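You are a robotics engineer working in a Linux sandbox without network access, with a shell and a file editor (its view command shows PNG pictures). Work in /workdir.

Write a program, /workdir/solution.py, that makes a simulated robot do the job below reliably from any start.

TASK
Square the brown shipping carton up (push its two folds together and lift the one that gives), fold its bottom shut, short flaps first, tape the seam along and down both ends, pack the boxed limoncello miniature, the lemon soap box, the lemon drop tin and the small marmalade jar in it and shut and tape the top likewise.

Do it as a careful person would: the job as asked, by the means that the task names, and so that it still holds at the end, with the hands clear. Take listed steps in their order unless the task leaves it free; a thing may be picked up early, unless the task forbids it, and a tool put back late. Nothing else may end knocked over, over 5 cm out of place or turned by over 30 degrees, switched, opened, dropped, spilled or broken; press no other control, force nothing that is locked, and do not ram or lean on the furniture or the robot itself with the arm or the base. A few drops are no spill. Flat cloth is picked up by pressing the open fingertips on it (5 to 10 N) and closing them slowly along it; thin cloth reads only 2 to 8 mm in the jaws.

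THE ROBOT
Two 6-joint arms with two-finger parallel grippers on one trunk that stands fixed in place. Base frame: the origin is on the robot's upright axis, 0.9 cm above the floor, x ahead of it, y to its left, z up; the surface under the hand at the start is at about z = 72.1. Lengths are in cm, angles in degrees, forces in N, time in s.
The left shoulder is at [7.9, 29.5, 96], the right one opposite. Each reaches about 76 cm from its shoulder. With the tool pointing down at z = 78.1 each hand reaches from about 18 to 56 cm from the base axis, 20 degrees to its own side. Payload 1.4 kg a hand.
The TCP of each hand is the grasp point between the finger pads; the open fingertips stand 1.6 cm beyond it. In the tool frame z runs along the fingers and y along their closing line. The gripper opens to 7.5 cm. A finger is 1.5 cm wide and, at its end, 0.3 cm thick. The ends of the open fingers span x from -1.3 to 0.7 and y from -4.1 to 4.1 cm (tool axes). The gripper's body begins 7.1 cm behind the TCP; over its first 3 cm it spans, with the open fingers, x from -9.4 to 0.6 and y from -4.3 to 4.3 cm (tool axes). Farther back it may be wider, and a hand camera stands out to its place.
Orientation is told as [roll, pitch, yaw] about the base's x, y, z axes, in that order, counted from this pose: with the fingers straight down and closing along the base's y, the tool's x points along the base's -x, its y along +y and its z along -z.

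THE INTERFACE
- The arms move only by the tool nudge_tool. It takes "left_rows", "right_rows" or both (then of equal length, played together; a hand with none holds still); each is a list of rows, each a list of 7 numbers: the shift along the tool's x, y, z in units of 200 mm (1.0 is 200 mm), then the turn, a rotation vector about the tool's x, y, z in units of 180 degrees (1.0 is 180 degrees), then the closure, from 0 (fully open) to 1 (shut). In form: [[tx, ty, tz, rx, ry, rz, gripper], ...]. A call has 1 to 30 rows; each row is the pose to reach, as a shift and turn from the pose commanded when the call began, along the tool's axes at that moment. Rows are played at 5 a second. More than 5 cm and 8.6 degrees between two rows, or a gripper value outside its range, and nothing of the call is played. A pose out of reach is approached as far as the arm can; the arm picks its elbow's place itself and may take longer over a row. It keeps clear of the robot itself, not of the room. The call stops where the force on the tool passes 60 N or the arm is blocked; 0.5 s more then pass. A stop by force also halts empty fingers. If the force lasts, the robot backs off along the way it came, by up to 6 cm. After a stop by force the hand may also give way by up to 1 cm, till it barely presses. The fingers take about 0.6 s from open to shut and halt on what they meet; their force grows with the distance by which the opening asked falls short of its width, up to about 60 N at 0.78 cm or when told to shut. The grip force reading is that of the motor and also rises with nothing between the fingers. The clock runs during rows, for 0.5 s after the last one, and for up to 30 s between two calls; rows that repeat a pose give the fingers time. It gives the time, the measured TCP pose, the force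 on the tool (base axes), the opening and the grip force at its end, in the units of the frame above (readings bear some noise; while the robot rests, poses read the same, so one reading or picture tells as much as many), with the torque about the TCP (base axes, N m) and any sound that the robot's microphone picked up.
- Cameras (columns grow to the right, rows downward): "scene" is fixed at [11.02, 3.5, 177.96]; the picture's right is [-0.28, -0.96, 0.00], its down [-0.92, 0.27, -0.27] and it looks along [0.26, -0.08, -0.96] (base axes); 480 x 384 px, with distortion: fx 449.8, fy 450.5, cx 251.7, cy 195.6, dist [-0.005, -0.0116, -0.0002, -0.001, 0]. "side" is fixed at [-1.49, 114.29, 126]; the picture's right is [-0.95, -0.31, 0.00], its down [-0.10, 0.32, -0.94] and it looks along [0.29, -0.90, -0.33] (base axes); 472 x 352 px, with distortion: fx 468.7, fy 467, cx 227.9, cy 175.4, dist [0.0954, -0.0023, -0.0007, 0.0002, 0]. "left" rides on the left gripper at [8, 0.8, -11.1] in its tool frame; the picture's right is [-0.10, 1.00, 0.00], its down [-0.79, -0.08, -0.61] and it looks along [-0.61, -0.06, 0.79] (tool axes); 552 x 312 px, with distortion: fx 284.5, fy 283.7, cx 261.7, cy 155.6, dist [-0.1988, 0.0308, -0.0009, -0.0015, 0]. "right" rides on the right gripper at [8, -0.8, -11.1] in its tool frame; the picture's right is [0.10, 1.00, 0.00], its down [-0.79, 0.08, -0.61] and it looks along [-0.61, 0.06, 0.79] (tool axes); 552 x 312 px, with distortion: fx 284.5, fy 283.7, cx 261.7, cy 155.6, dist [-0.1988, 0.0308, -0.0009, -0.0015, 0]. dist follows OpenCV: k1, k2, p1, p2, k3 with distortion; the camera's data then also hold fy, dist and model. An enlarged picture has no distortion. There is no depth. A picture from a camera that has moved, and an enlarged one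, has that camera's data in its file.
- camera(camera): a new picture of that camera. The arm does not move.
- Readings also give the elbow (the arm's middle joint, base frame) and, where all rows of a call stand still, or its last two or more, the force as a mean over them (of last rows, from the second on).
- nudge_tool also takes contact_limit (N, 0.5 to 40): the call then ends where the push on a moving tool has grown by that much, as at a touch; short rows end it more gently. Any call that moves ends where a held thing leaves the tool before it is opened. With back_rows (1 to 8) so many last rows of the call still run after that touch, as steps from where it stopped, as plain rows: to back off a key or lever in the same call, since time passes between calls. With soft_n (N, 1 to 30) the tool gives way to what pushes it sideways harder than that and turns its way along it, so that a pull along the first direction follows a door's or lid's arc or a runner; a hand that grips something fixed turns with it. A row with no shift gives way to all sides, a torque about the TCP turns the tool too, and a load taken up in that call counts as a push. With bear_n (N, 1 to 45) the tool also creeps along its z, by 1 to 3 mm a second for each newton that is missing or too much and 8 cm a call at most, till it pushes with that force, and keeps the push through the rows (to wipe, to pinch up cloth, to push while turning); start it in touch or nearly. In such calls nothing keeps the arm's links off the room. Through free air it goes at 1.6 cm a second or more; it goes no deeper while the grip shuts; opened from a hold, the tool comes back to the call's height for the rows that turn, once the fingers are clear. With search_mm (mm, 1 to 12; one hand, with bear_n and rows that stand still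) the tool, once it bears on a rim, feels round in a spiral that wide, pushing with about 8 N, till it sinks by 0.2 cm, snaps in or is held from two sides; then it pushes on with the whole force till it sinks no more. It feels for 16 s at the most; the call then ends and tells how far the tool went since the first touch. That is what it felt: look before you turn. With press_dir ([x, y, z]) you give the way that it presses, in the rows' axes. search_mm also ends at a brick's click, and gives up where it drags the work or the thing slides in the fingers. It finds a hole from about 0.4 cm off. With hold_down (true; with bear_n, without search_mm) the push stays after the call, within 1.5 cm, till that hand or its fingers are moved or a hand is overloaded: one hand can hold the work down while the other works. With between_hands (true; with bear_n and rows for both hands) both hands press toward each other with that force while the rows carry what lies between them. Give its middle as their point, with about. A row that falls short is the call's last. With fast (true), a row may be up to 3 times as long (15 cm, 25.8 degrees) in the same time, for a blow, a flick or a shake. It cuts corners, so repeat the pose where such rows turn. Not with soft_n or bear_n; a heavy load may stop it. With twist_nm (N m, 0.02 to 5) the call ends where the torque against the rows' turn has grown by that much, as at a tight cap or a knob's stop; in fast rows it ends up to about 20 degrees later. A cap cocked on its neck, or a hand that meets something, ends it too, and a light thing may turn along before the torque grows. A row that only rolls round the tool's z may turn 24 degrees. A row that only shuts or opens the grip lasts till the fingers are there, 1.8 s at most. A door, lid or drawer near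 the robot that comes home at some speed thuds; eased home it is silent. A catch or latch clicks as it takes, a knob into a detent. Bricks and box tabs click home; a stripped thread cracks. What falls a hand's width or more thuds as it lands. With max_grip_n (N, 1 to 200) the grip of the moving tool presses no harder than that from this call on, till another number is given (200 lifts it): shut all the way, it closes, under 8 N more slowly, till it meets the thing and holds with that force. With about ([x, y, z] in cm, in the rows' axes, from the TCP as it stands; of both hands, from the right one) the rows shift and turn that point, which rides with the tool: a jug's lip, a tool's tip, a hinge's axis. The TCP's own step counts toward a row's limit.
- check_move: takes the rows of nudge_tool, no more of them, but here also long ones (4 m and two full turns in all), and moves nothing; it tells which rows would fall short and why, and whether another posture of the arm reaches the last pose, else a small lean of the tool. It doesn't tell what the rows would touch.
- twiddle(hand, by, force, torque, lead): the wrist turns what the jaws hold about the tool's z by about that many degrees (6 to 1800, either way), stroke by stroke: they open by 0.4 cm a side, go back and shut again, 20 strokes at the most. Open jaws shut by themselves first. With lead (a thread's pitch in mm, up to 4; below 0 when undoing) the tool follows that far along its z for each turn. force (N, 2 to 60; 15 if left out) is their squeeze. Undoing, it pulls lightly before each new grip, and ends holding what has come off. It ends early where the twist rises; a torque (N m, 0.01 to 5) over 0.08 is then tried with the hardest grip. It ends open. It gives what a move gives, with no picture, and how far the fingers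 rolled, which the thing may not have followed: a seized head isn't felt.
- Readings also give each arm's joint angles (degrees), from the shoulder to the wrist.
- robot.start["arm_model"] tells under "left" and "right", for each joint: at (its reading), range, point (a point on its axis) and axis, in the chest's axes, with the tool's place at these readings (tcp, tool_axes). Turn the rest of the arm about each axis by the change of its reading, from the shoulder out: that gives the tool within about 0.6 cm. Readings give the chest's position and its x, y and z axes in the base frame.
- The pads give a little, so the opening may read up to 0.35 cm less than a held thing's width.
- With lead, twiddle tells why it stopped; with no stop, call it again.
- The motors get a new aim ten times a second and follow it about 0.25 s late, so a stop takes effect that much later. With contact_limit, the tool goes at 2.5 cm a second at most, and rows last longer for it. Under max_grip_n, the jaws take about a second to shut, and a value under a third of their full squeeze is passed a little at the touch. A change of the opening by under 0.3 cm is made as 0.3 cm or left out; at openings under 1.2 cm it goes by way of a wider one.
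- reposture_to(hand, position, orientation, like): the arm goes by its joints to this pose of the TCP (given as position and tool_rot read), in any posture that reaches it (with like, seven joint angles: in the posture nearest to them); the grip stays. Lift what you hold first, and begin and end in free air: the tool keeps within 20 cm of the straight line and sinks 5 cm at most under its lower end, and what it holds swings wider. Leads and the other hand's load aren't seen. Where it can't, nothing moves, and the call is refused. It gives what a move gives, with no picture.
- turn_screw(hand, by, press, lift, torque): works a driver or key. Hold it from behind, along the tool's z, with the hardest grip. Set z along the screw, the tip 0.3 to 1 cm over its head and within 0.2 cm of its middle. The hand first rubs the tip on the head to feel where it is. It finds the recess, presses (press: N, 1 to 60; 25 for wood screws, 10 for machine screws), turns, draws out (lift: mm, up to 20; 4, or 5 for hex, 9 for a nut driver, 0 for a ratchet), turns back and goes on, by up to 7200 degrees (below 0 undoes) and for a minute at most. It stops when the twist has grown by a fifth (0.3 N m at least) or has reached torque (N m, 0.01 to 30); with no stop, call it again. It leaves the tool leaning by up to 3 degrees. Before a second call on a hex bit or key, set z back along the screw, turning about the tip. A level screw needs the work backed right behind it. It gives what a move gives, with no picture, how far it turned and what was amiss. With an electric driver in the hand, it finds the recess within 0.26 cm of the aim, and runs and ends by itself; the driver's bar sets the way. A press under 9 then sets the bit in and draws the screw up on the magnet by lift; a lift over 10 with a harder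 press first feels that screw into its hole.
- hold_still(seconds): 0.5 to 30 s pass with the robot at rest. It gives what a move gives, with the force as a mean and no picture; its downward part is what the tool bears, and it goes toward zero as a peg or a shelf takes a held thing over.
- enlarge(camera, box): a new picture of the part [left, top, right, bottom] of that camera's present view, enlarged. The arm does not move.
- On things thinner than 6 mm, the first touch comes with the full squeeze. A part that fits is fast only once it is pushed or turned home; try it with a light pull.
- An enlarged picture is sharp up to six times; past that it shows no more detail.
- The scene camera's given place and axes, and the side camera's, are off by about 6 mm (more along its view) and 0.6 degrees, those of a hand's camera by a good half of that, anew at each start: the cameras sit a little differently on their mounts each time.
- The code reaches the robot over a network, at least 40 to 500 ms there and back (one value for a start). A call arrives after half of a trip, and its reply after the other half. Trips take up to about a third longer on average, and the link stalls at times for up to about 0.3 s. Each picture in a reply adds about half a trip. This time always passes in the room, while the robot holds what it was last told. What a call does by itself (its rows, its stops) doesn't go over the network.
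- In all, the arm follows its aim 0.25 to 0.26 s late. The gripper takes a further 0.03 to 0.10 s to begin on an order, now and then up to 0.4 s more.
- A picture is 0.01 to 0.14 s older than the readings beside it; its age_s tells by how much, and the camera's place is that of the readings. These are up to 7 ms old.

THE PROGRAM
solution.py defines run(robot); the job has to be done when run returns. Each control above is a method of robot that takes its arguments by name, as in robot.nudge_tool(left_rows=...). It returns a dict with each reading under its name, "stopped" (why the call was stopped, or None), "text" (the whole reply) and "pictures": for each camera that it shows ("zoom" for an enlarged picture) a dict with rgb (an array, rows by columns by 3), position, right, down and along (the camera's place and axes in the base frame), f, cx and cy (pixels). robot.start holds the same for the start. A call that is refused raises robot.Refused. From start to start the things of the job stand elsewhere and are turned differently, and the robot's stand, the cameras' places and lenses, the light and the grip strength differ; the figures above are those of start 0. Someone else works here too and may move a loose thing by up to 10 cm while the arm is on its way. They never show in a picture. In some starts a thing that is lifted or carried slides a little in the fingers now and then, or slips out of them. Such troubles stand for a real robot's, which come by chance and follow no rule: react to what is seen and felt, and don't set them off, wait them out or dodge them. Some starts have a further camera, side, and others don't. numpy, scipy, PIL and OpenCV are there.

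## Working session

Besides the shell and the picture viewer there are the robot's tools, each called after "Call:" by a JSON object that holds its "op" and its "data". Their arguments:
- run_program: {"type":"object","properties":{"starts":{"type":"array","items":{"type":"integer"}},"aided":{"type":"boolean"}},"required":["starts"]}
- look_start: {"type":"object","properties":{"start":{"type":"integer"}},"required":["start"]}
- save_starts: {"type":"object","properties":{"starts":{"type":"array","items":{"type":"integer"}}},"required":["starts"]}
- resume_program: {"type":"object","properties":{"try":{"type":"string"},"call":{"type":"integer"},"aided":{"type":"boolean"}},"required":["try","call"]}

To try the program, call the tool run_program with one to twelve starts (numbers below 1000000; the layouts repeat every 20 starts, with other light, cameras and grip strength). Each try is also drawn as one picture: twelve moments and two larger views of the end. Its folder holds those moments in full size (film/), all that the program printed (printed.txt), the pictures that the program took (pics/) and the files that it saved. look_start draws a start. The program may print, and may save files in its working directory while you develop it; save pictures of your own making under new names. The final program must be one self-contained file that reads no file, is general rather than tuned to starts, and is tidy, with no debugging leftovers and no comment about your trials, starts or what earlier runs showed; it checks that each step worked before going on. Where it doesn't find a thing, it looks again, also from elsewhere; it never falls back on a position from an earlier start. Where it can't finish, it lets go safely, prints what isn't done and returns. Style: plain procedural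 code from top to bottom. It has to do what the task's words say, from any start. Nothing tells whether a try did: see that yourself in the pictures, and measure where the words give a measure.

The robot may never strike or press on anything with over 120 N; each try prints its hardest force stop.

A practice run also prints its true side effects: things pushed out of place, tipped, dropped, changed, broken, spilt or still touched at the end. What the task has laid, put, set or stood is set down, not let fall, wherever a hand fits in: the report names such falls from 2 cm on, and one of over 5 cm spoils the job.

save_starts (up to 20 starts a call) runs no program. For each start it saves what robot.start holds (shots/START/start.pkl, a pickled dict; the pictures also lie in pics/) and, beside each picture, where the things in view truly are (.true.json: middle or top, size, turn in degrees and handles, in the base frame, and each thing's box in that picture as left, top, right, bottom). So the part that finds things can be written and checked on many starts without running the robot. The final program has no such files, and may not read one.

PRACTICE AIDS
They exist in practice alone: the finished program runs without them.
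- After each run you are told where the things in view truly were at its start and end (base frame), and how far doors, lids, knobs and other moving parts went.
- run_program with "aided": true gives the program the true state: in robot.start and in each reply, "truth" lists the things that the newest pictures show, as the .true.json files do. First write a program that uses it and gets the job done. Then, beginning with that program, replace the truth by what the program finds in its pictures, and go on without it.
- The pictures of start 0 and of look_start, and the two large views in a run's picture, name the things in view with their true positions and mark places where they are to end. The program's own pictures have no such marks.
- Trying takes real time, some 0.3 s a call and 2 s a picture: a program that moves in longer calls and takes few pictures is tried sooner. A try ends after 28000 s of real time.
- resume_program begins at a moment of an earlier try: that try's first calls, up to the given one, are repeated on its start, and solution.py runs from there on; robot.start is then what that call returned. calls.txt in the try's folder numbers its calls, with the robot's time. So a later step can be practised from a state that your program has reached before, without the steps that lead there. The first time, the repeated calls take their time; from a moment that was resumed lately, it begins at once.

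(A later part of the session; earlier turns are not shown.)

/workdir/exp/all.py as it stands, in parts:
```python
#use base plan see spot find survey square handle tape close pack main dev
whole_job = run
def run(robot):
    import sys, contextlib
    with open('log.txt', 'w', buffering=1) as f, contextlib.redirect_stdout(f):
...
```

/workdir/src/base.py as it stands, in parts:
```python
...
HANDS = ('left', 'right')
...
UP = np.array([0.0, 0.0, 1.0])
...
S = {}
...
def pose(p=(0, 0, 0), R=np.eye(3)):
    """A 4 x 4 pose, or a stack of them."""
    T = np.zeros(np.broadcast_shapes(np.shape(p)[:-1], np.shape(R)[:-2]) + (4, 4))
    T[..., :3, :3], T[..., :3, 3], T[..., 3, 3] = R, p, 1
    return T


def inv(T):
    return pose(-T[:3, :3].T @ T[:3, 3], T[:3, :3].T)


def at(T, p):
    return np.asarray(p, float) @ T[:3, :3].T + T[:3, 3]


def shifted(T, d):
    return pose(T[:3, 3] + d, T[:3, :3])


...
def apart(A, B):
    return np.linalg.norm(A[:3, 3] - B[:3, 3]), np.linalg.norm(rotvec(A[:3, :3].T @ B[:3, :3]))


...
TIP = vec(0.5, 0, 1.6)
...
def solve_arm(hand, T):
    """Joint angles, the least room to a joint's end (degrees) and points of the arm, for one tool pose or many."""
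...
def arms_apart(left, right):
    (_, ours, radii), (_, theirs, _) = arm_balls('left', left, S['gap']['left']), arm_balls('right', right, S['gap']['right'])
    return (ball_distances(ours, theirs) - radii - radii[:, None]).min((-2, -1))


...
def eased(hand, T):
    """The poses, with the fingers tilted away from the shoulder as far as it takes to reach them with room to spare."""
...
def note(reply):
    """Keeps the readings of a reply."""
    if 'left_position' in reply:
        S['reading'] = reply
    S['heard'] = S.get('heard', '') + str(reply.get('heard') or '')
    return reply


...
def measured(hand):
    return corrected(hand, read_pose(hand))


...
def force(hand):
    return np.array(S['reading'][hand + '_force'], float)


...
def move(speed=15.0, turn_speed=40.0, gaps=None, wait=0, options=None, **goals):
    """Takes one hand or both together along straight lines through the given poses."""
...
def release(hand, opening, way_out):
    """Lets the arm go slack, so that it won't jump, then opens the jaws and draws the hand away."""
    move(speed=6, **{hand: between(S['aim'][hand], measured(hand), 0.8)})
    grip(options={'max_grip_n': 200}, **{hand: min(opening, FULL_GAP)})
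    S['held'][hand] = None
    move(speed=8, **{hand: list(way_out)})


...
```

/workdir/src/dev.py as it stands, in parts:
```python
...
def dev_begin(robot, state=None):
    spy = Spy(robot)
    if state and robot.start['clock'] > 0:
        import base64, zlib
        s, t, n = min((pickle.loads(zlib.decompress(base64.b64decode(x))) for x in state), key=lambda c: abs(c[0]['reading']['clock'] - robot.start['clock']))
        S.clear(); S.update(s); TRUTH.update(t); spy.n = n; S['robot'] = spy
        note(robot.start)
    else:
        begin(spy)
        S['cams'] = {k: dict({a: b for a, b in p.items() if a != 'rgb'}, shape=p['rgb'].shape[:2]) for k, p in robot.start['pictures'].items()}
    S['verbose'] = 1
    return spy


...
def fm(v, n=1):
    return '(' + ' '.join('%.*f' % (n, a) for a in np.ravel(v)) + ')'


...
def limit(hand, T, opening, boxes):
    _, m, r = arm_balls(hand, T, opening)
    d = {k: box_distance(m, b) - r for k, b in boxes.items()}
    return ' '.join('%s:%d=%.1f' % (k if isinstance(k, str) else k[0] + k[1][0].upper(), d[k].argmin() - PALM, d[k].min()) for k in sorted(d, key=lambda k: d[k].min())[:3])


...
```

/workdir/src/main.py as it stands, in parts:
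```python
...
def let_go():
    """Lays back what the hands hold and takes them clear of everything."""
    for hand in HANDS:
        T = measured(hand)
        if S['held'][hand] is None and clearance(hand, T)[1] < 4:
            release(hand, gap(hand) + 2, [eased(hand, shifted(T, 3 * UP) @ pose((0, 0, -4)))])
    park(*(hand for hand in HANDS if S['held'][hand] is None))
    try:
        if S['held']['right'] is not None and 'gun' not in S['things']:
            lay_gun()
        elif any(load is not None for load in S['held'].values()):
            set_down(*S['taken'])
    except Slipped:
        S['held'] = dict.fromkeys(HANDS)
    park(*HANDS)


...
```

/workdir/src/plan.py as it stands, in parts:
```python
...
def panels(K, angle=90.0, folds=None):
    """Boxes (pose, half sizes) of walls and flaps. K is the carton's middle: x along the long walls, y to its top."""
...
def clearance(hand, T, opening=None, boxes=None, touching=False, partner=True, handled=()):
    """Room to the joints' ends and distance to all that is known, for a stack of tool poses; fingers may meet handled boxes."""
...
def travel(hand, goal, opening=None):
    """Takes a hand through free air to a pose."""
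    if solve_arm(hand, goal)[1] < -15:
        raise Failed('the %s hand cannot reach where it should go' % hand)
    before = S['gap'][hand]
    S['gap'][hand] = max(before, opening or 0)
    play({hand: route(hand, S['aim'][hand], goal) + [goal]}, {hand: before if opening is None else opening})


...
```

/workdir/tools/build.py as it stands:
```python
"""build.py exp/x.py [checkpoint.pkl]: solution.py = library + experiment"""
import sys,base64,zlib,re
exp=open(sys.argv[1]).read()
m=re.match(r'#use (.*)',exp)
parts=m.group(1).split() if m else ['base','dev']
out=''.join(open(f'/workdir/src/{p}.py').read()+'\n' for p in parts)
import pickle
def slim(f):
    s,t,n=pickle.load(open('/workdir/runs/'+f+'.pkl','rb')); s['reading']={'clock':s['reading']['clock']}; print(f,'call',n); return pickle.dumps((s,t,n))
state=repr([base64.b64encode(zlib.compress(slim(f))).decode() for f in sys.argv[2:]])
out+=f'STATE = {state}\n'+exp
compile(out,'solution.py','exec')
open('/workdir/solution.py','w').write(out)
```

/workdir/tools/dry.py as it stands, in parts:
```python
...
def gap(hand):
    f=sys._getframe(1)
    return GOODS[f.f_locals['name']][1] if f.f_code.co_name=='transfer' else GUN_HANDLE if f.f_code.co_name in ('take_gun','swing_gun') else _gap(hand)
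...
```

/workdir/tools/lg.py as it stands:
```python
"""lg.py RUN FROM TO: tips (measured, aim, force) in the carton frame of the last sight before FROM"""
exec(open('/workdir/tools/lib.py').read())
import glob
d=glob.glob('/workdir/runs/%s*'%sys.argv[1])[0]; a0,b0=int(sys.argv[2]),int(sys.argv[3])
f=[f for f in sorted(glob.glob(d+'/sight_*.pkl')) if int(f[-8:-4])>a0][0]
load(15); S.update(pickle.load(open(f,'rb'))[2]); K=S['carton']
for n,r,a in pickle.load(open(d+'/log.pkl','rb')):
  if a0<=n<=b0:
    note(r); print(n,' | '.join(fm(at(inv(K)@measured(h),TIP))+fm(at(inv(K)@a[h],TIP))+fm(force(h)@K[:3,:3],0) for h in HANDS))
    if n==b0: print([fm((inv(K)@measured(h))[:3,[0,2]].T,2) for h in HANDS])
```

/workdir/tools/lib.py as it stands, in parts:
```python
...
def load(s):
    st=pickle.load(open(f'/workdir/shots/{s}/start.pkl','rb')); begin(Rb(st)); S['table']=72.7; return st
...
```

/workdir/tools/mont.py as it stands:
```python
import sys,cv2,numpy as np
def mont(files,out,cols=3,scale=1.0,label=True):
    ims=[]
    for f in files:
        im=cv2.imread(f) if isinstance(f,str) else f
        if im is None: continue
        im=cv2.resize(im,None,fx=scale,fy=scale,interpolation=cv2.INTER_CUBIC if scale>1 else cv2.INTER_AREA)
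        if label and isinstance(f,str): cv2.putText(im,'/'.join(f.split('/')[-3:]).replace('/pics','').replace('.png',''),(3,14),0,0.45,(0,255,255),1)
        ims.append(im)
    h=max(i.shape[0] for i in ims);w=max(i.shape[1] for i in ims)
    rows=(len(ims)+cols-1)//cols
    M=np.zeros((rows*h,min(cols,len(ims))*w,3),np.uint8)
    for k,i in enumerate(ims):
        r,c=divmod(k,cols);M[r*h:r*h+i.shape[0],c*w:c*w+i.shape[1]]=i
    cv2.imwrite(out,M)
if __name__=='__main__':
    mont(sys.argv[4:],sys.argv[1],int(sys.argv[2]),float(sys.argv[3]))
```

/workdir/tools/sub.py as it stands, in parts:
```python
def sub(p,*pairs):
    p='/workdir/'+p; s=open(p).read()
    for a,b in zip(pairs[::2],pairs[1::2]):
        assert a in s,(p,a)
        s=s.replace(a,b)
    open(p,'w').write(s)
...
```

```bash
cd /workdir && python3 - <<'E'
import sys; sys.path.insert(0,'tools')
from sub import *
sub('src/main.py',"""        if S['held'][hand] is None and clearance(hand, T)[1] < 4:
            release(hand, gap(hand) + 2, [eased(hand, shifted(T, 3 * UP) @ pose((0, 0, -4)))])
""","""        away = eased(hand, shifted(T, 3 * UP) @ pose((0, 0, -4))) if clearance(hand, T)[1] < 4 else T
        if S['held'][hand] is None:
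            release(hand, gap(hand) + 2, [away])
        else:
            move(speed=6, **{hand: [T, away]})
""")
sub('src/plan.py',"    if solve_arm(hand, goal)[1] < -15:\n","    room, free = clearance(hand, goal, opening)\n    if room < -15 or free < -1.5:\n")
sub('src/dev.py',"    S['verbose'] = 1\n","    S['verbose'] = 1; S['legs'] = LEGS\n")
sub('exp/all.py',"whole_job = run\n","whole_job = run\nLEGS = True\n")
E
echo "look_at_legs=nothing" >> tools/sim.py; export OMP_NUM_THREADS=1; (python3 tools/dry.py 0 1 2 3 4 5 6 7 8 9 & python3 tools/dry.py 10 11 12 13 14 15 16 17 18 19; wait) | cut -c44-; python3 tools/build.py exp/all.py 080_start7/ck_2 080_start12/ck_2 080_start5/ck_2
```

```text
23s 660 lay_carton.r(0.7,5) bend_over.r(1.7,6) 
6s 635 lay_carton.r(0.8,6) 
0s 619 lay_carton.r(0.1,5) bend_over.r(0.8,4) 
25s 678 lay_carton.r(0.8,5) 
17s 595 plan_carry.r(1.3,5) swing_gun.r(7.1,3) lay_carton.r(0.0,6) bend_over.r(0.3,6) swing_gun.r(7.1,3) 
3s 651 lay_carton.r(0.1,7) push_flaps.l(1.5,5) 
20s 624 plan_carry.r(0.9,5) lay_carton.r(0.0,5) push_flaps.l(0.3,7) 
0s 652 bend_over.r(1.7,7) 
19s 639 lay_carton.r(0.9,4) 
2s 658 lay_carton.r(0.8,5) 
24s 672 lay_carton.r(0.5,6) 
3s 639 lay_carton.r(0.8,6) 
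20s 655 lay_carton.r(0.4,6) bend_over.r(1.7,7) 
0s 649 lay_carton.r(0.3,5) 
22s 662 lay_carton.r(0.8,6) 
2s 674 lay_carton.r(0.8,3) 
18s 590 plan_carry.r(1.4,5) 
3s 659 lay_carton.r(0.8,5) 
20s 651 lay_carton.r(0.8,5) 
2s 636 lay_carton.r(0.8,6) 
080_start7/ck_2 call 174
080_start12/ck_2 call 154
080_start5/ck_2 call 140
```

Call:
{"op": "resume_program", "data": {"try": "080_start7", "call": 174, "aided": true}}

```text
start 7: the program ran to its end; ended at 1287 s after 449 calls; force stops 0; side effects: none; picture: runs/081_start7/film.png
truly, at the start (base frame, cm): brown shipping carton middle [44.1, -1.3, 73.7], turned -75.0 degrees; boxed limoncello miniature middle [42.2, 30.9, 76.2], turned 155.0 degrees; brown shipping carton inside top [39.8, -2.5, 81.4], turned -75.0 degrees; lemon soap box middle [46.1, 38.3, 75.8], turned 155.0 degrees; lemon drop tin middle [41.4, 19.6, 75.7], turned 152.0 degrees; small marmalade jar middle [33.2, 23.9, 76.3], turned 152.0 degrees; brown shipping carton left bottom flap middle [35.0, -0.1, 74.4], turned to 0.0 degrees (shut 90.0, open 0.0); order board middle [41.2, 29.1, 73.9], turned 152.0 degrees; brown shipping carton front bottom flap middle [35.5, -3.6, 73.7], turned to 0.0 degrees (shut 90.0, open 0.0); brown shipping carton left wall middle [43.2, 2.0, 74.4], turned to 2.0 degrees (shut 90.0, open 0.0); brown shipping carton back bottom flap middle [39.4, -18.1, 74.6], turned to 0.0 degrees (shut 90.0, open 0.0); brown shipping carton left top flap middle [51.4, 4.2, 74.4], turned to 0.0 degrees (shut 90.0, open 0.0); brown shipping carton back wall middle [48.0, -15.8, 74.6], turned to 178.0 degrees (shut 90.0, open 0.0); brown shipping carton front top flap middle [52.7, 1.0, 73.7], turned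 to 0.0 degrees (shut 90.0, open 0.0); brown shipping carton back top flap middle [56.6, -13.5, 74.6], turned to 0.0 degrees (shut 90.0, open 0.0)
truly, at the end (base frame, cm): brown shipping carton middle [36.7, -19.2, 86.2], turned -56.0 degrees; boxed limoncello miniature middle [42.2, 30.9, 76.2], turned 155.0 degrees; brown shipping carton inside top [43.0, -14.9, 90.7], turned -56.0 degrees; lemon soap box middle [46.1, 38.3, 75.8], turned 155.0 degrees; lemon drop tin middle [41.4, 19.6, 75.7], turned 152.0 degrees; small marmalade jar middle [33.2, 23.9, 76.3], turned 152.0 degrees; brown shipping carton front bottom flap middle [39.2, -17.5, 93.5], turned to 53.2 degrees (shut 90.0, open 0.0); brown shipping carton right bottom flap middle [47.4, -21.1, 91.0], turned to 88.3 degrees (shut 90.0, open 0.0); brown shipping carton back bottom flap middle [47.1, -12.6, 93.5], turned to 53.2 degrees (shut 90.0, open 0.0); brown shipping carton right wall middle [49.4, -24.3, 86.2], turned to 88.4 degrees (shut 90.0, open 0.0); brown shipping carton left bottom flap middle [38.9, -9.0, 90.9], turned to 89.9 degrees (shut 90.0, open 0.0); brown shipping carton front top flap middle [36.8, -19.2, 77.3], turned to 1.5 degrees (shut 90.0, open 0.0); brown shipping carton back wall middle [49.6, -10.9, 86.2], turned to 91.6 degrees (shut 90.0, open 0.0); brown shipping carton left wall middle [36.9, -5.8, 86.2], turned to 88.4 degrees (shut 90.0, open 0.0)
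truly, parts that move: brown shipping carton left bottom flap turns from 90 (shut) to 0 (open) degrees: 0 at the start, -4.5 to 160.6 on the way, 89.9 at the end; brown shipping carton front bottom flap turns from 90 (shut) to 0 (open) degrees: 0 at the start, -6.7 to 90.3 on the way, 53.2 at the end; brown shipping carton left wall turns from 90 (shut) to 0 (open) degrees: 2 at the start, 2 to 135 on the way, 88.4 at the end; brown shipping carton back bottom flap turns from 90 (shut) to 0 (open) degrees: 0 at the start, -6.3 to 90.3 on the way, 53.2 at the end; brown shipping carton left top flap turns from 90 (shut) to 0 (open) degrees: 0 at the start, 0 to 0 on the way, 0 at the end; brown shipping carton back wall turns from 90 (shut) to 0 (open) degrees: 178 at the start, 45 to 178 on the way, 91.6 at the end; brown shipping carton front top flap turns from 90 (shut) to 0 (open) degrees: 0 at the start, -5.4 to 10 on the way, 1.5 at the end; brown shipping carton back top flap turns from 90 (shut) to 0 (open) degrees: 0 at the start, 0 to 13.9 on the way, 1.5 at the end
Trouble: the short bottom flaps do not stay folded
Trouble: a hand met something
Trouble: a hand met something
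Trouble: a hand met something
Not done: tape the bottom, pack the goods, fold the top shut, tape the top, put the tape gun back
```

```bash
cd /workdir && cut -c1-190 runs/081_start7/log.txt
```

```text
[192] carry r 0.8 2-8 to (49 -3 -113): (57 -5 -109) a85  sh0.60 WIDE8 | a85 
[212] carry r 1.7 0-9 to (44 -15 -53): (47 -14 -65) a94  sh0.53 WIDE7 | a94 
[232] carry r 1.9 0-9 to (44 -15 -53): (44 -13 -45) a86  sh0.55 WIDE6 | a85 
[249] bend: (44 -12 -45) a86 (31 28) sh0.60 | a86 lb=27 rb=28
   check every row is in reach
[291] pair (16 16): (44 -12 -45) a86 (46 42) sh0.63 | a87 lb=42 rb=42
[334] pair (16 16): (44 -12 -45) a87 (50 48) sh0.65 | a87 lb=46 rb=47
[371] pair (16 16): (45 -12 -45) a87 (52 49) sh0.64 | a88 lb=49 rb=48
[408] pair (1 0): (45 -12 -46) a87 (80 55) sh0.58 | a88 bt=3 lb=79 rb=81
Trouble: the short bottom flaps do not stay folded
   FAILED [408] fold_short_flaps:1860 < shut_bottom:1877
[416] take_stock: (45 -12 -46) a87 (-4 55 1) sh0.58 | a88 bb=-1 bt=3 fb=-1 rb=81
[434] carry r 1.9 0-9 to (44 -15 -53): (44 -15 -53) a87  sh0.56 | a87 rb=81
[443] crease r 1.9/2.1: (43 -15 -57) a87  sh0.54 WIDE7 | a87 lb=109 rb=81
[450] crease r 2.1/2.1: (43 -15 -57) a87  sh0.62 | a87 rb=94
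[482] pair (6): (43 -15 -57) a87 (49 -1) sh0.66 | a87 bb=-1 fb=49
[520] pair (8): (43 -15 -56) a87 (47 50) sh0.70 | a87 bb=47 fb=49
CHECKPOINT 3 call 521 clock 1028.5
   gun move [-2.  2. 30.] room 11.6
   close gun 0.55 (-0.5 -0.5) 3
   close gun 0.63 (0.3 0.0) 1
   gun grip 2.18
   hold 2.9 share 1.00 aim 14.1 real 5.5 (49 32 84 19 85 -5)
   [549] stopped in row 7 (left hand): the arm was blocked (hand on something outside); the commanded pose is now the measured one
Trouble: a hand met something
   FAILED [549] play:335 < move:355 < hold_shut:1770 < tape_seam:1793 < tape_end:1902
[562] take_stock: (43 -15 -56) a88 (54 52) sh0.62 | a88 bb=52 fb=52
   close gun 0.56 (0.7 -0.3) 1
   gun grip 2.18
   hold 2.9 share 1.00 aim 14.1 real 5.5 (49 32 84 19 85 -5)
   [574] stopped in row 7 (left hand): the arm was blocked (hand on something outside); the commanded pose is now the measured one
Trouble: a hand met something
   FAILED [574] play:335 < move:355 < hold_shut:1770 < tape_seam:1793 < tape_end:1902
[587] take_stock: (43 -15 -56) a88 (54 54) sh0.71 | a88 bb=53 fb=53
   gun move [-2.  0. 10.] room 9.4
   close gun 0.44 (-1.0 -1.0) 140
   close gun 0.38 (0.2 -0.8) 1
   close gun 0.40 (0.2 -0.7) 1
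   gun grip 2.18
   hold 2.9 share 1.00 aim 14.0 real 5.5 (49 32 85 18 85 -5)
   [610] stopped in row 7 (left hand): the arm was blocked (hand on something outside); the commanded pose is now the measured one
Trouble: a hand met something
   FAILED [610] play:335 < move:355 < hold_shut:1770 < tape_seam:1793 < tape_end:1902
[623] take_stock: (43 -15 -56) a88 (54 54) sh0.72 | a88 bb=53 fb=53
Not done: tape the bottom, pack the goods, fold the top shut, tape the top, put the tape gun back
```

```bash
cd /workdir && python3 tools/lg.py 081_start7 252 285 | awk 'NR%2==1' | cut -c1-150; cat > tools/lq.py <<'E'
"""lq.py RUN FROM TO hand: tip, joint lag"""
exec(open('/workdir/tools/lib.py').read())
d=glob.glob('/workdir/runs/%s'%sys.argv[1])[0]; a0,b0=int(sys.argv[2]),int(sys.argv[3]); h=HANDS[sys.argv[4]=='r']
f=[f for f in sorted(glob.glob(d+'/sight_*.pkl')) if int(f[-8:-4])>a0][0]
load(15); S.update(pickle.load(open(f,'rb'))[2])
for n,r,a in pickle.load(open(d+'/log.pkl','rb')):
  if a0<=n<=b0:
    note(r); q=solve_arm(h,measured(h))[0]; print(n,fm(at(measured(h),TIP)-S['table']*UP),fm(at(a[h],TIP)-S['table']*UP),'F',fm(force(h),0),'q',fm(q,0),'lag',fm(solve_arm(h,a[h])[0]-q,0),gap(h))
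E
python3 tools/lq.py 081_start7 544 550 l;  python3 tools/lq.py 081_start7 175 190 r
```

```text
252 (-9.7 -10.3 -0.1)(-9.6 -10.3 -0.1)(-2 1 -0) | (9.9 -10.2 0.0)(9.9 -10.4 0.1)(6 -3 8)
254 (-8.8 -9.8 -0.1)(-7.9 -9.7 -0.2)(-5 2 -0) | (8.9 -9.8 0.2)(8.5 -9.9 0.2)(3 -2 3)
258 (-7.7 -8.8 -0.3)(-6.7 -8.4 -0.4)(-5 -1 1) | (7.6 -9.0 0.3)(6.5 -8.6 0.0)(6 -5 6)
262 (-7.1 -8.0 -0.3)(-6.4 -6.4 -0.4)(-10 -2 1) | (7.0 -8.4 0.3)(5.4 -7.1 -0.2)(5 -5 1)
266 (-6.9 -7.5 -0.2)(-7.1 -4.1 -0.4)(-5 -8 -1) | (6.7 -7.9 0.3)(4.4 -5.1 -1.0)(1 -6 -3)
270 (-6.7 -7.0 -0.4)(-8.6 -1.8 -0.3)(-2 -15 -0) | (6.4 -7.1 0.3)(4.2 -3.4 -1.7)(4 -14 1)
274 (-6.7 -6.7 -0.3)(-10.9 0.7 -0.2)(-3 -18 -0) | (6.3 -6.8 0.3)(4.7 -1.7 -2.3)(6 -17 0)
278 (-6.7 -6.6 -0.3)(-11.4 1.2 -0.1)(-4 -18 -1) | (6.3 -6.6 0.3)(4.3 -0.8 -3.0)(2 -17 -1)
281 (-7.0 -6.1 -0.3)(-14.7 2.9 0.1)(-1 -22 1) | (6.6 -6.5 0.3)(7.0 0.6 -3.0)(-0 -23 -1)
283 (-7.1 -5.6 0.2)(-17.5 4.0 0.4)(-0 -22 1) | (7.0 -6.2 1.0)(9.8 1.4 -2.8)(-7 -22 -2)
285 (-7.1 -5.4 0.8)(-18.8 4.4 0.5)(2 -23 2) | (8.3 -5.6 1.8)(11.2 1.6 -2.6)(-7 -18 -2)
544 (41.1 -11.8 27.2) (41.4 -12.5 27.0) F (-2 2 -1) q (49 30 67 39 85 -5) lag (0 1 -2 -0 -0 -0) 7.5
545 (41.5 -12.3 22.4) (41.4 -12.5 22.0) F (-1 -0 1) q (49 31 77 27 85 -5) lag (0 0 0 -0 -0 -0) 7.5
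546 (41.1 -12.0 19.6) (39.2 -9.7 15.1) F (-1 1 6) q (49 31 81 24 85 -5) lag (0 3 1 5 0 0) 7.5
547 (40.9 -11.8 17.7) (36.4 -6.4 8.9) F (-0 1 15) q (49 32 85 20 85 -5) lag (-0 6 3 10 1 0) 7.42
548 (40.6 -11.7 17.2) (33.5 -2.8 5.7) F (1 -1 22) q (49 32 85 20 85 -5) lag (0 8 5 16 1 -0) 7.44
549 (41.8 -13.0 19.3) (30.4 0.9 3.3) F (-2 2 4) q (49 31 85 16 84 -5) lag (0 12 8 25 2 -0) 7.5
175 (33.9 -1.6 15.0) (33.8 -1.7 14.8) F (0 1 0) q (66 24 157 -74 123 -66) lag (0 1 0 -0 0 -0) 6.46
176 (41.8 -3.0 21.8) (42.0 -2.8 22.6) F (-0 -0 -3) q (50 8 146 -48 108 -70) lag (-0 -0 -0 -1 -0 -0) 6.46
177 (41.8 -3.0 21.9) (42.0 -2.8 22.6) F (-0 0 1) q (50 8 146 -48 108 -71) lag (-0 -0 -0 -1 -0 0) 0.26
178 (43.7 -3.2 24.5) (43.9 -3.1 25.1) F (-1 0 -2) q (46 2 135 -25 103 -64) lag (-0 -1 -0 -0 -1 1) 0.26
179 (45.8 -3.7 27.4) (46.0 -3.6 28.3) F (-2 -3 -2) q (40 1 121 -3 95 -56) lag (-0 -0 -0 -1 0 1) 0.26
180 (47.9 -4.2 28.4) (48.3 -4.0 29.3) F (-5 -3 -3) q (36 5 108 10 89 -51) lag (-0 -0 -1 -1 -0 0) 0.26
181 (49.9 -4.8 28.7) (50.5 -4.6 29.4) F (1 2 1) q (31 12 94 23 81 -48) lag (-0 0 -1 -1 -0 0) 0.26
182 (52.8 -5.4 28.2) (52.6 -5.1 28.1) F (-4 -2 -3) q (26 21 79 34 75 -45) lag (-0 0 -1 1 -2 1) 0.26
183 (55.1 -6.4 27.4) (53.6 -5.8 25.8) F (-3 -3 -0) q (22 31 65 44 69 -43) lag (-0 2 -1 3 -3 2) 0.26
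184 (55.1 -6.2 27.1) (52.4 -5.4 24.3) F (-2 -3 2) q (22 32 62 46 68 -43) lag (0 2 1 4 -4 3) 0.26
185 (55.6 -6.4 27.4) (54.6 -6.0 26.5) F (7 1 4) q (22 33 61 46 69 -44) lag (0 -0 1 1 -2 1) 0.26
186 (54.9 -6.2 26.8) (54.6 -6.0 26.5) F (0 0 -1) q (22 33 62 47 68 -43) lag (0 -0 1 -0 -1 0) 6.46
187 (56.1 -6.7 27.0) (56.0 -6.7 27.0) F (-6 -1 -3) q (21 38 53 53 67 -44) lag (-0 1 -1 1 -1 -0) 6.46
188 (29.3 -40.6 44.3) (29.1 -40.8 44.1) F (0 -1 1) q (-24 -25 85 70 90 -0) lag (-1 -0 0 -0 -0 0) 6.46
```

```bash
cd /workdir && cat > tools/lc.py <<'E'
"""lc.py RUN N...: what the hands are nearest to at these calls"""
exec(open('/workdir/tools/lib.py').read())
d='/workdir/runs/'+sys.argv[1]; L={n:(r,a) for n,r,a in pickle.load(open(d+'/log.pkl','rb'))}
for n in map(int,sys.argv[2:]):
    f=[f for f in sorted(glob.glob(d+'/sight_*.pkl')) if int(f[-8:-4])>n][0]
    load(15); S.update(pickle.load(open(f,'rb'))[2]); K=S['carton']; note(L[n][0])
    for h in HANDS: print(n,h[0],'x,z',fm((inv(K)@measured(h))[:3,[0,2]].T,2),limit(h,measured(h),gap(h),panels(K,S['angle'],S['folds'])),'apart %.1f'%arms_apart(measured('left'),measured('right')))
E
python3 tools/lc.py 081_start7 262 274 400; cat tools/film.py | head; ls runs/081_start7/film; grep -E "^ *(254|274|320|360)\b" runs/081_start7/calls.txt | cut -c1-60
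```

```text
262 l x,z (-0.86 0.51 -0.01 0.51 0.86 0.00) leftB:-31=1.2 frontB:0=4.2 backB:2=4.9 apart 6.6
262 r x,z (-0.43 0.33 -0.84 -0.09 0.91 0.40) rightB:-32=1.5 frontB:0=4.2 backB:-12=4.6 apart 6.6
274 l x,z (-0.85 0.53 -0.01 0.53 0.85 0.00) leftB:-31=-0.2 frontB:0=3.4 backB:2=4.0 apart 5.8
274 r x,z (-0.43 0.32 -0.84 -0.10 0.91 0.40) rightB:-32=-0.3 frontB:0=3.1 backB:-10=3.6 apart 5.8
400 l x,z (-0.02 0.50 -0.87 0.39 0.80 0.45) leftB:-19=-0.5 left:-20=-0.0 frontB:0=1.9 apart 9.2
400 r x,z (0.45 0.35 -0.82 -0.20 0.94 0.29) rightB:-15=-1.0 frontB:13=1.0 backB:6=1.3 apart 9.2
import sys,glob
sys.path.insert(0,'/workdir/tools');from mont import mont
d=sorted(glob.glob('/workdir/runs/*'),key=lambda s:int(s.split('/')[-1].split('_')[0]))[-1] if len(sys.argv)<5 else glob.glob('/workdir/runs/%s*'%sys.argv[4])[0]
fs=eval('sorted(glob.glob(d+"/film/*"))['+sys.argv[3]+']')
mont(fs,'/workdir/view/a.png',int(sys.argv[1]),float(sys.argv[2]))
00_0s.png
01_63s.png
02_114s.png
03_177s.png
04_254s.png
05_411s.png
06_571s.png
07_819s.png
08_915s.png
09_1023s.png
10_1157s.png
11_1287s.png
254 681.9 s nudge_tool
274 694.6 s nudge_tool
320 748.0 s nudge_tool
360 799.3 s nudge_tool
```

```bash
cd /workdir && for s in 0 1 2 3 4 5 7 11 12 18 19; do echo "== $s"; awk '/CHECKPOINT 1/{p=1} /crease/{if(p)exit} p' runs/080_start$s/log.txt | grep -E "overbend|carry|bend|pair" | sed 's/sh0\.[0-9]*//; s/^\[[0-9]*\] //' | cut -c1-100 | head -8; done
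```

```text
== 0
overbend: (45 -16 -104) a85   | a84 
overbend: (46 -15 -101) a90   | a89 
carry r 0.8 2-8 to (46 -15 -116): (46 -14 -113) a86   | a86 
carry r 1.9 0-9 to (44 -15 -53): (44 -15 -52) a85   | a86 
bend: (44 -14 -50) a86 (27 31)  | a86 lb=28 rb=28
pair (2 4): (44 -13 -49) a87 (63 68)  | a87 lb=65 rb=65
== 1
overbend: (45 -32 -113) a87   | a85 
   FAILED [132] see_carton:1297 < carry_carton:1358 < stand_carton:1414 < shut_bottom:1764
   FAILED [151] see_carton:1297 < carry_carton:1358 < shift_carton:1365 < shut_bottom:1766
== 2
overbend: (44 -27 -111) a84   | a84 
overbend: (44 -26 -110) a89   | a89 
carry r 0.4 3-8 to (42 -28 -95): (43 -27 -97) a85   | a85 
carry r 2.0 0-9 to (38 -22 -57): (38 -22 -58) a85   | a85 
bend: (38 -22 -58) a85 (30 29)  | a86 lb=28 rb=28
pair (2 5): (39 -23 -59) a87 (67 69)  | a87 lb=66 rb=67
== 3
overbend: (46 -18 -108) a83   | a82 
overbend: (47 -16 -104) a89   | a88 
carry r 1.1 2-8 to (45 -18 -119): (46 -16 -118) a82   | a82 
carry r 1.9 0-9 to (44 -16 -53): (44 -16 -54) a82   | a82 
bend: (44 -16 -57) a85 (28 29)  | a86 lb=28 rb=28
pair (3 2): (44 -17 -57) a87 (71 65)  | a87 lb=65 rb=64
== 4
overbend: (45 -11 -109) a83   | a82 
overbend: (45 -11 -109) a91   | a89 
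carry r 1.4 2-9 to (45 -11 -124): (47 -10 -125) a85   | a83 
carry r 1.8 0-9 to (45 -15 -52): (46 -14 -56) a87   | a88 
bend: (45 -14 -57) a88 (29 33)  | a88 lb=28 rb=28
pair (2 4): (45 -14 -56) a88 (69 68)  | a88 lb=66 rb=65
== 5
overbend: (47 -16 -114) a85   | a84 
overbend: (48 -6 -122) a84   WIDE | a86 
overbend: (49 -6 -122) a87   | a89 
carry r 1.5 2-9 to (43 -10 -137): (48 -10 -154) a73   | a71 
carry l -2.7 0-9 to (44 -15 -53): (41 -16 -73) a90   | a94 
carry r 2.0 0-9 to (44 -15 -53): (44 -15 -55) a92   | a92 
bend: (44 -15 -54) a91 (28 30)  | a91 lb=28 rb=28
pair (2 5): (44 -15 -53) a90 (70 63)  | a90 lb=64 rb=63
== 7
overbend: (49 -4 -98) a85   | a85 
overbend: (49 -3 -98) a89   | a90 
carry r 0.8 2-8 to (49 -3 -113): (59 -6 -110) a85   WIDE | a83 
carry r 1.7 0-9 to (44 -15 -53): (47 -13 -67) a97   | a98 
carry r 1.9 0-9 to (44 -15 -53): (44 -13 -47) a92   | a90 
bend: (44 -12 -46) a91 (32 29)  | a89 lb=28 rb=29
pair (2 4): (45 -12 -45) a89 (70 64)  | a89 lb=67 rb=64
== 11
overbend: (46 -15 -112) a86   | a86 
overbend: (46 -15 -112) a91   | a90 
carry r 1.4 2-9 to (46 -15 -127): (57 -21 -125) a78   WIDE | a78 
carry r 1.8 0-9 to (44 -15 -53): (48 -16 -72) a79   | a95  OFF 2.2 1
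carry r 1.9 0-9 to (44 -15 -53): (48 -14 -72) a97   | a97 
carry r 1.9 0-9 to (44 -15 -53): (45 -14 -48) a90   | a90 
bend: (45 -14 -46) a89 (30 29)  | a89 lb=28 rb=28
pair (2 4): (45 -14 -46) a89 (68 67)  | a89 lb=67 rb=66
== 12
overbend: (44 -31 -104) a85   | a85 
overbend: (44 -30 -104) a90   | a90 
carry r -1.5 3-8 to (44 -30 -119): (40 -26 -112) a74   | a75 
carry r -1.3 3-8 to (40 -30 -97): (52 -29 -102) a72   WIDE | a73 
carry r 2.0 0-9 to (41 -28 -62): (46 -27 -84) a90   | a92 
carry r 2.0 0-9 to (41 -28 -62): (42 -28 -60) a87   | a87 
bend: (42 -31 -61) a85 (28 31)  | a85 lb=25 rb=-1
pair (16 16): (43 -31 -59) a87 (65 46)  | a87 bt=9 lb=41 rb=46
== 18
overbend: (45 -16 -87) a85   | a85 
overbend: (46 -15 -86) a90   | a90 
carry l -0.2 3-9 to (44 -17 -71): (44 -18 -70) a84   | a83 
carry r 2.0 0-9 to (40 -20 -55): (40 -19 -55) a83   | a83 
bend: (40 -18 -56) a86 (28 28)  | a86 lb=28 rb=28
pair (2 5): (40 -17 -56) a87 (66 66)  | a87 lb=68 rb=65
== 19
overbend: (47 -16 -115) a88   | a84 
carry r 1.4 2-9 to (47 -16 -130): (50 -17 -133) a79   | a79 
carry r 1.8 0-9 to (44 -15 -53): (45 -14 -62) a86   | a86 
carry r 2.0 0-9 to (44 -15 -53): (44 -15 -53) a84   | a84 
bend: (44 -15 -55) a85 (30 27)  | a85 lb=28 rb=28
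pair (2 3): (44 -15 -56) a87 (74 66)  | a88 lb=74 rb=63
```

```bash
cd /workdir && cat > /tmp/a.py <<'E'
exec(open('/workdir/tools/lib.py').read())
rows=[]
for d in glob.glob('runs/07[5-9]_*')+glob.glob('runs/08*'):
    fs=sorted(glob.glob(d+'/sight_*.pkl'))
    if not fs or not os.path.exists(d+'/log.pkl'): continue
    load(15); S.update(pickle.load(open(fs[0],'rb'))[2]); prev=None
    for n,r,a in pickle.load(open(d+'/log.pkl','rb')):
        st=r.get('stopped'); note(prev if st and prev else r); prev=r
        for h in HANDS:
            M=measured(h); dd=apart(M,a[h])
            if dd[0]>9 or dd[1]>25: rows.append((d[5:],n,h[0],dd[0],dd[1],solve_arm(h,a[h])[0]-solve_arm(h,M)[0],str(st)[:75]))
ok=[r for r in rows if r[-1]=='None']
for key in (lambda r:r[3],lambda r:r[4],lambda r:np.abs(r[5]).max(),lambda r:np.abs(r[5][:3]).max()):
    for r in sorted(ok,key=key)[-3:]: print(*r[:3],'%.1f %.0f'%r[3:5],fm(r[5],0))
    print()
for r in rows:
    if 'block' in r[-1]: print(*r[:3],'%.1f %.0f'%r[3:5],fm(r[5],0),r[-1][:40])
E
python3 /tmp/a.py
```

```text
080_start3 297 l 24.8 37 (-41 -50 42 -17 -18 -5)
080_start2 496 l 44.9 180 (-73 -47 -30 22 -16 102)
080_start2 503 l 44.9 180 (-73 -47 -30 22 -16 102)

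080_start12 263 l 20.0 38 (0 7 6 23 -1 -4)
080_start2 496 l 44.9 180 (-73 -47 -30 22 -16 102)
080_start2 503 l 44.9 180 (-73 -47 -30 22 -16 102)

080_start19 759 l 24.7 30 (-43 -52 48 -18 -27 -9)
080_start2 496 l 44.9 180 (-73 -47 -30 22 -16 102)
080_start2 503 l 44.9 180 (-73 -47 -30 22 -16 102)

080_start19 759 l 24.7 30 (-43 -52 48 -18 -27 -9)
080_start2 503 l 44.9 180 (-73 -47 -30 22 -16 102)
080_start2 496 l 44.9 180 (-73 -47 -30 22 -16 102)

081_start7 549 l 20.5 39 (0 11 7 22 2 -0) stopped in row 7 (left hand): the arm wa
081_start7 574 l 19.8 39 (-0 11 6 21 2 -0) stopped in row 7 (left hand): the arm wa
081_start7 610 l 19.6 38 (-0 11 6 21 2 -0) stopped in row 7 (left hand): the arm wa
081_start7 610 r 9.3 14 (0 -6 -3 -1 -11 1) stopped in row 7 (left hand): the arm wa
080_start18 343 l 19.3 39 (2 3 13 23 -0 -2) stopped in row 5 (left hand): the arm wa
080_start4 318 l 23.0 39 (0 13 9 17 5 0) stopped in row 15 (left hand): the arm w
080_start4 337 l 22.2 39 (0 15 4 19 3 0) stopped in row 15 (left hand): the arm w
```

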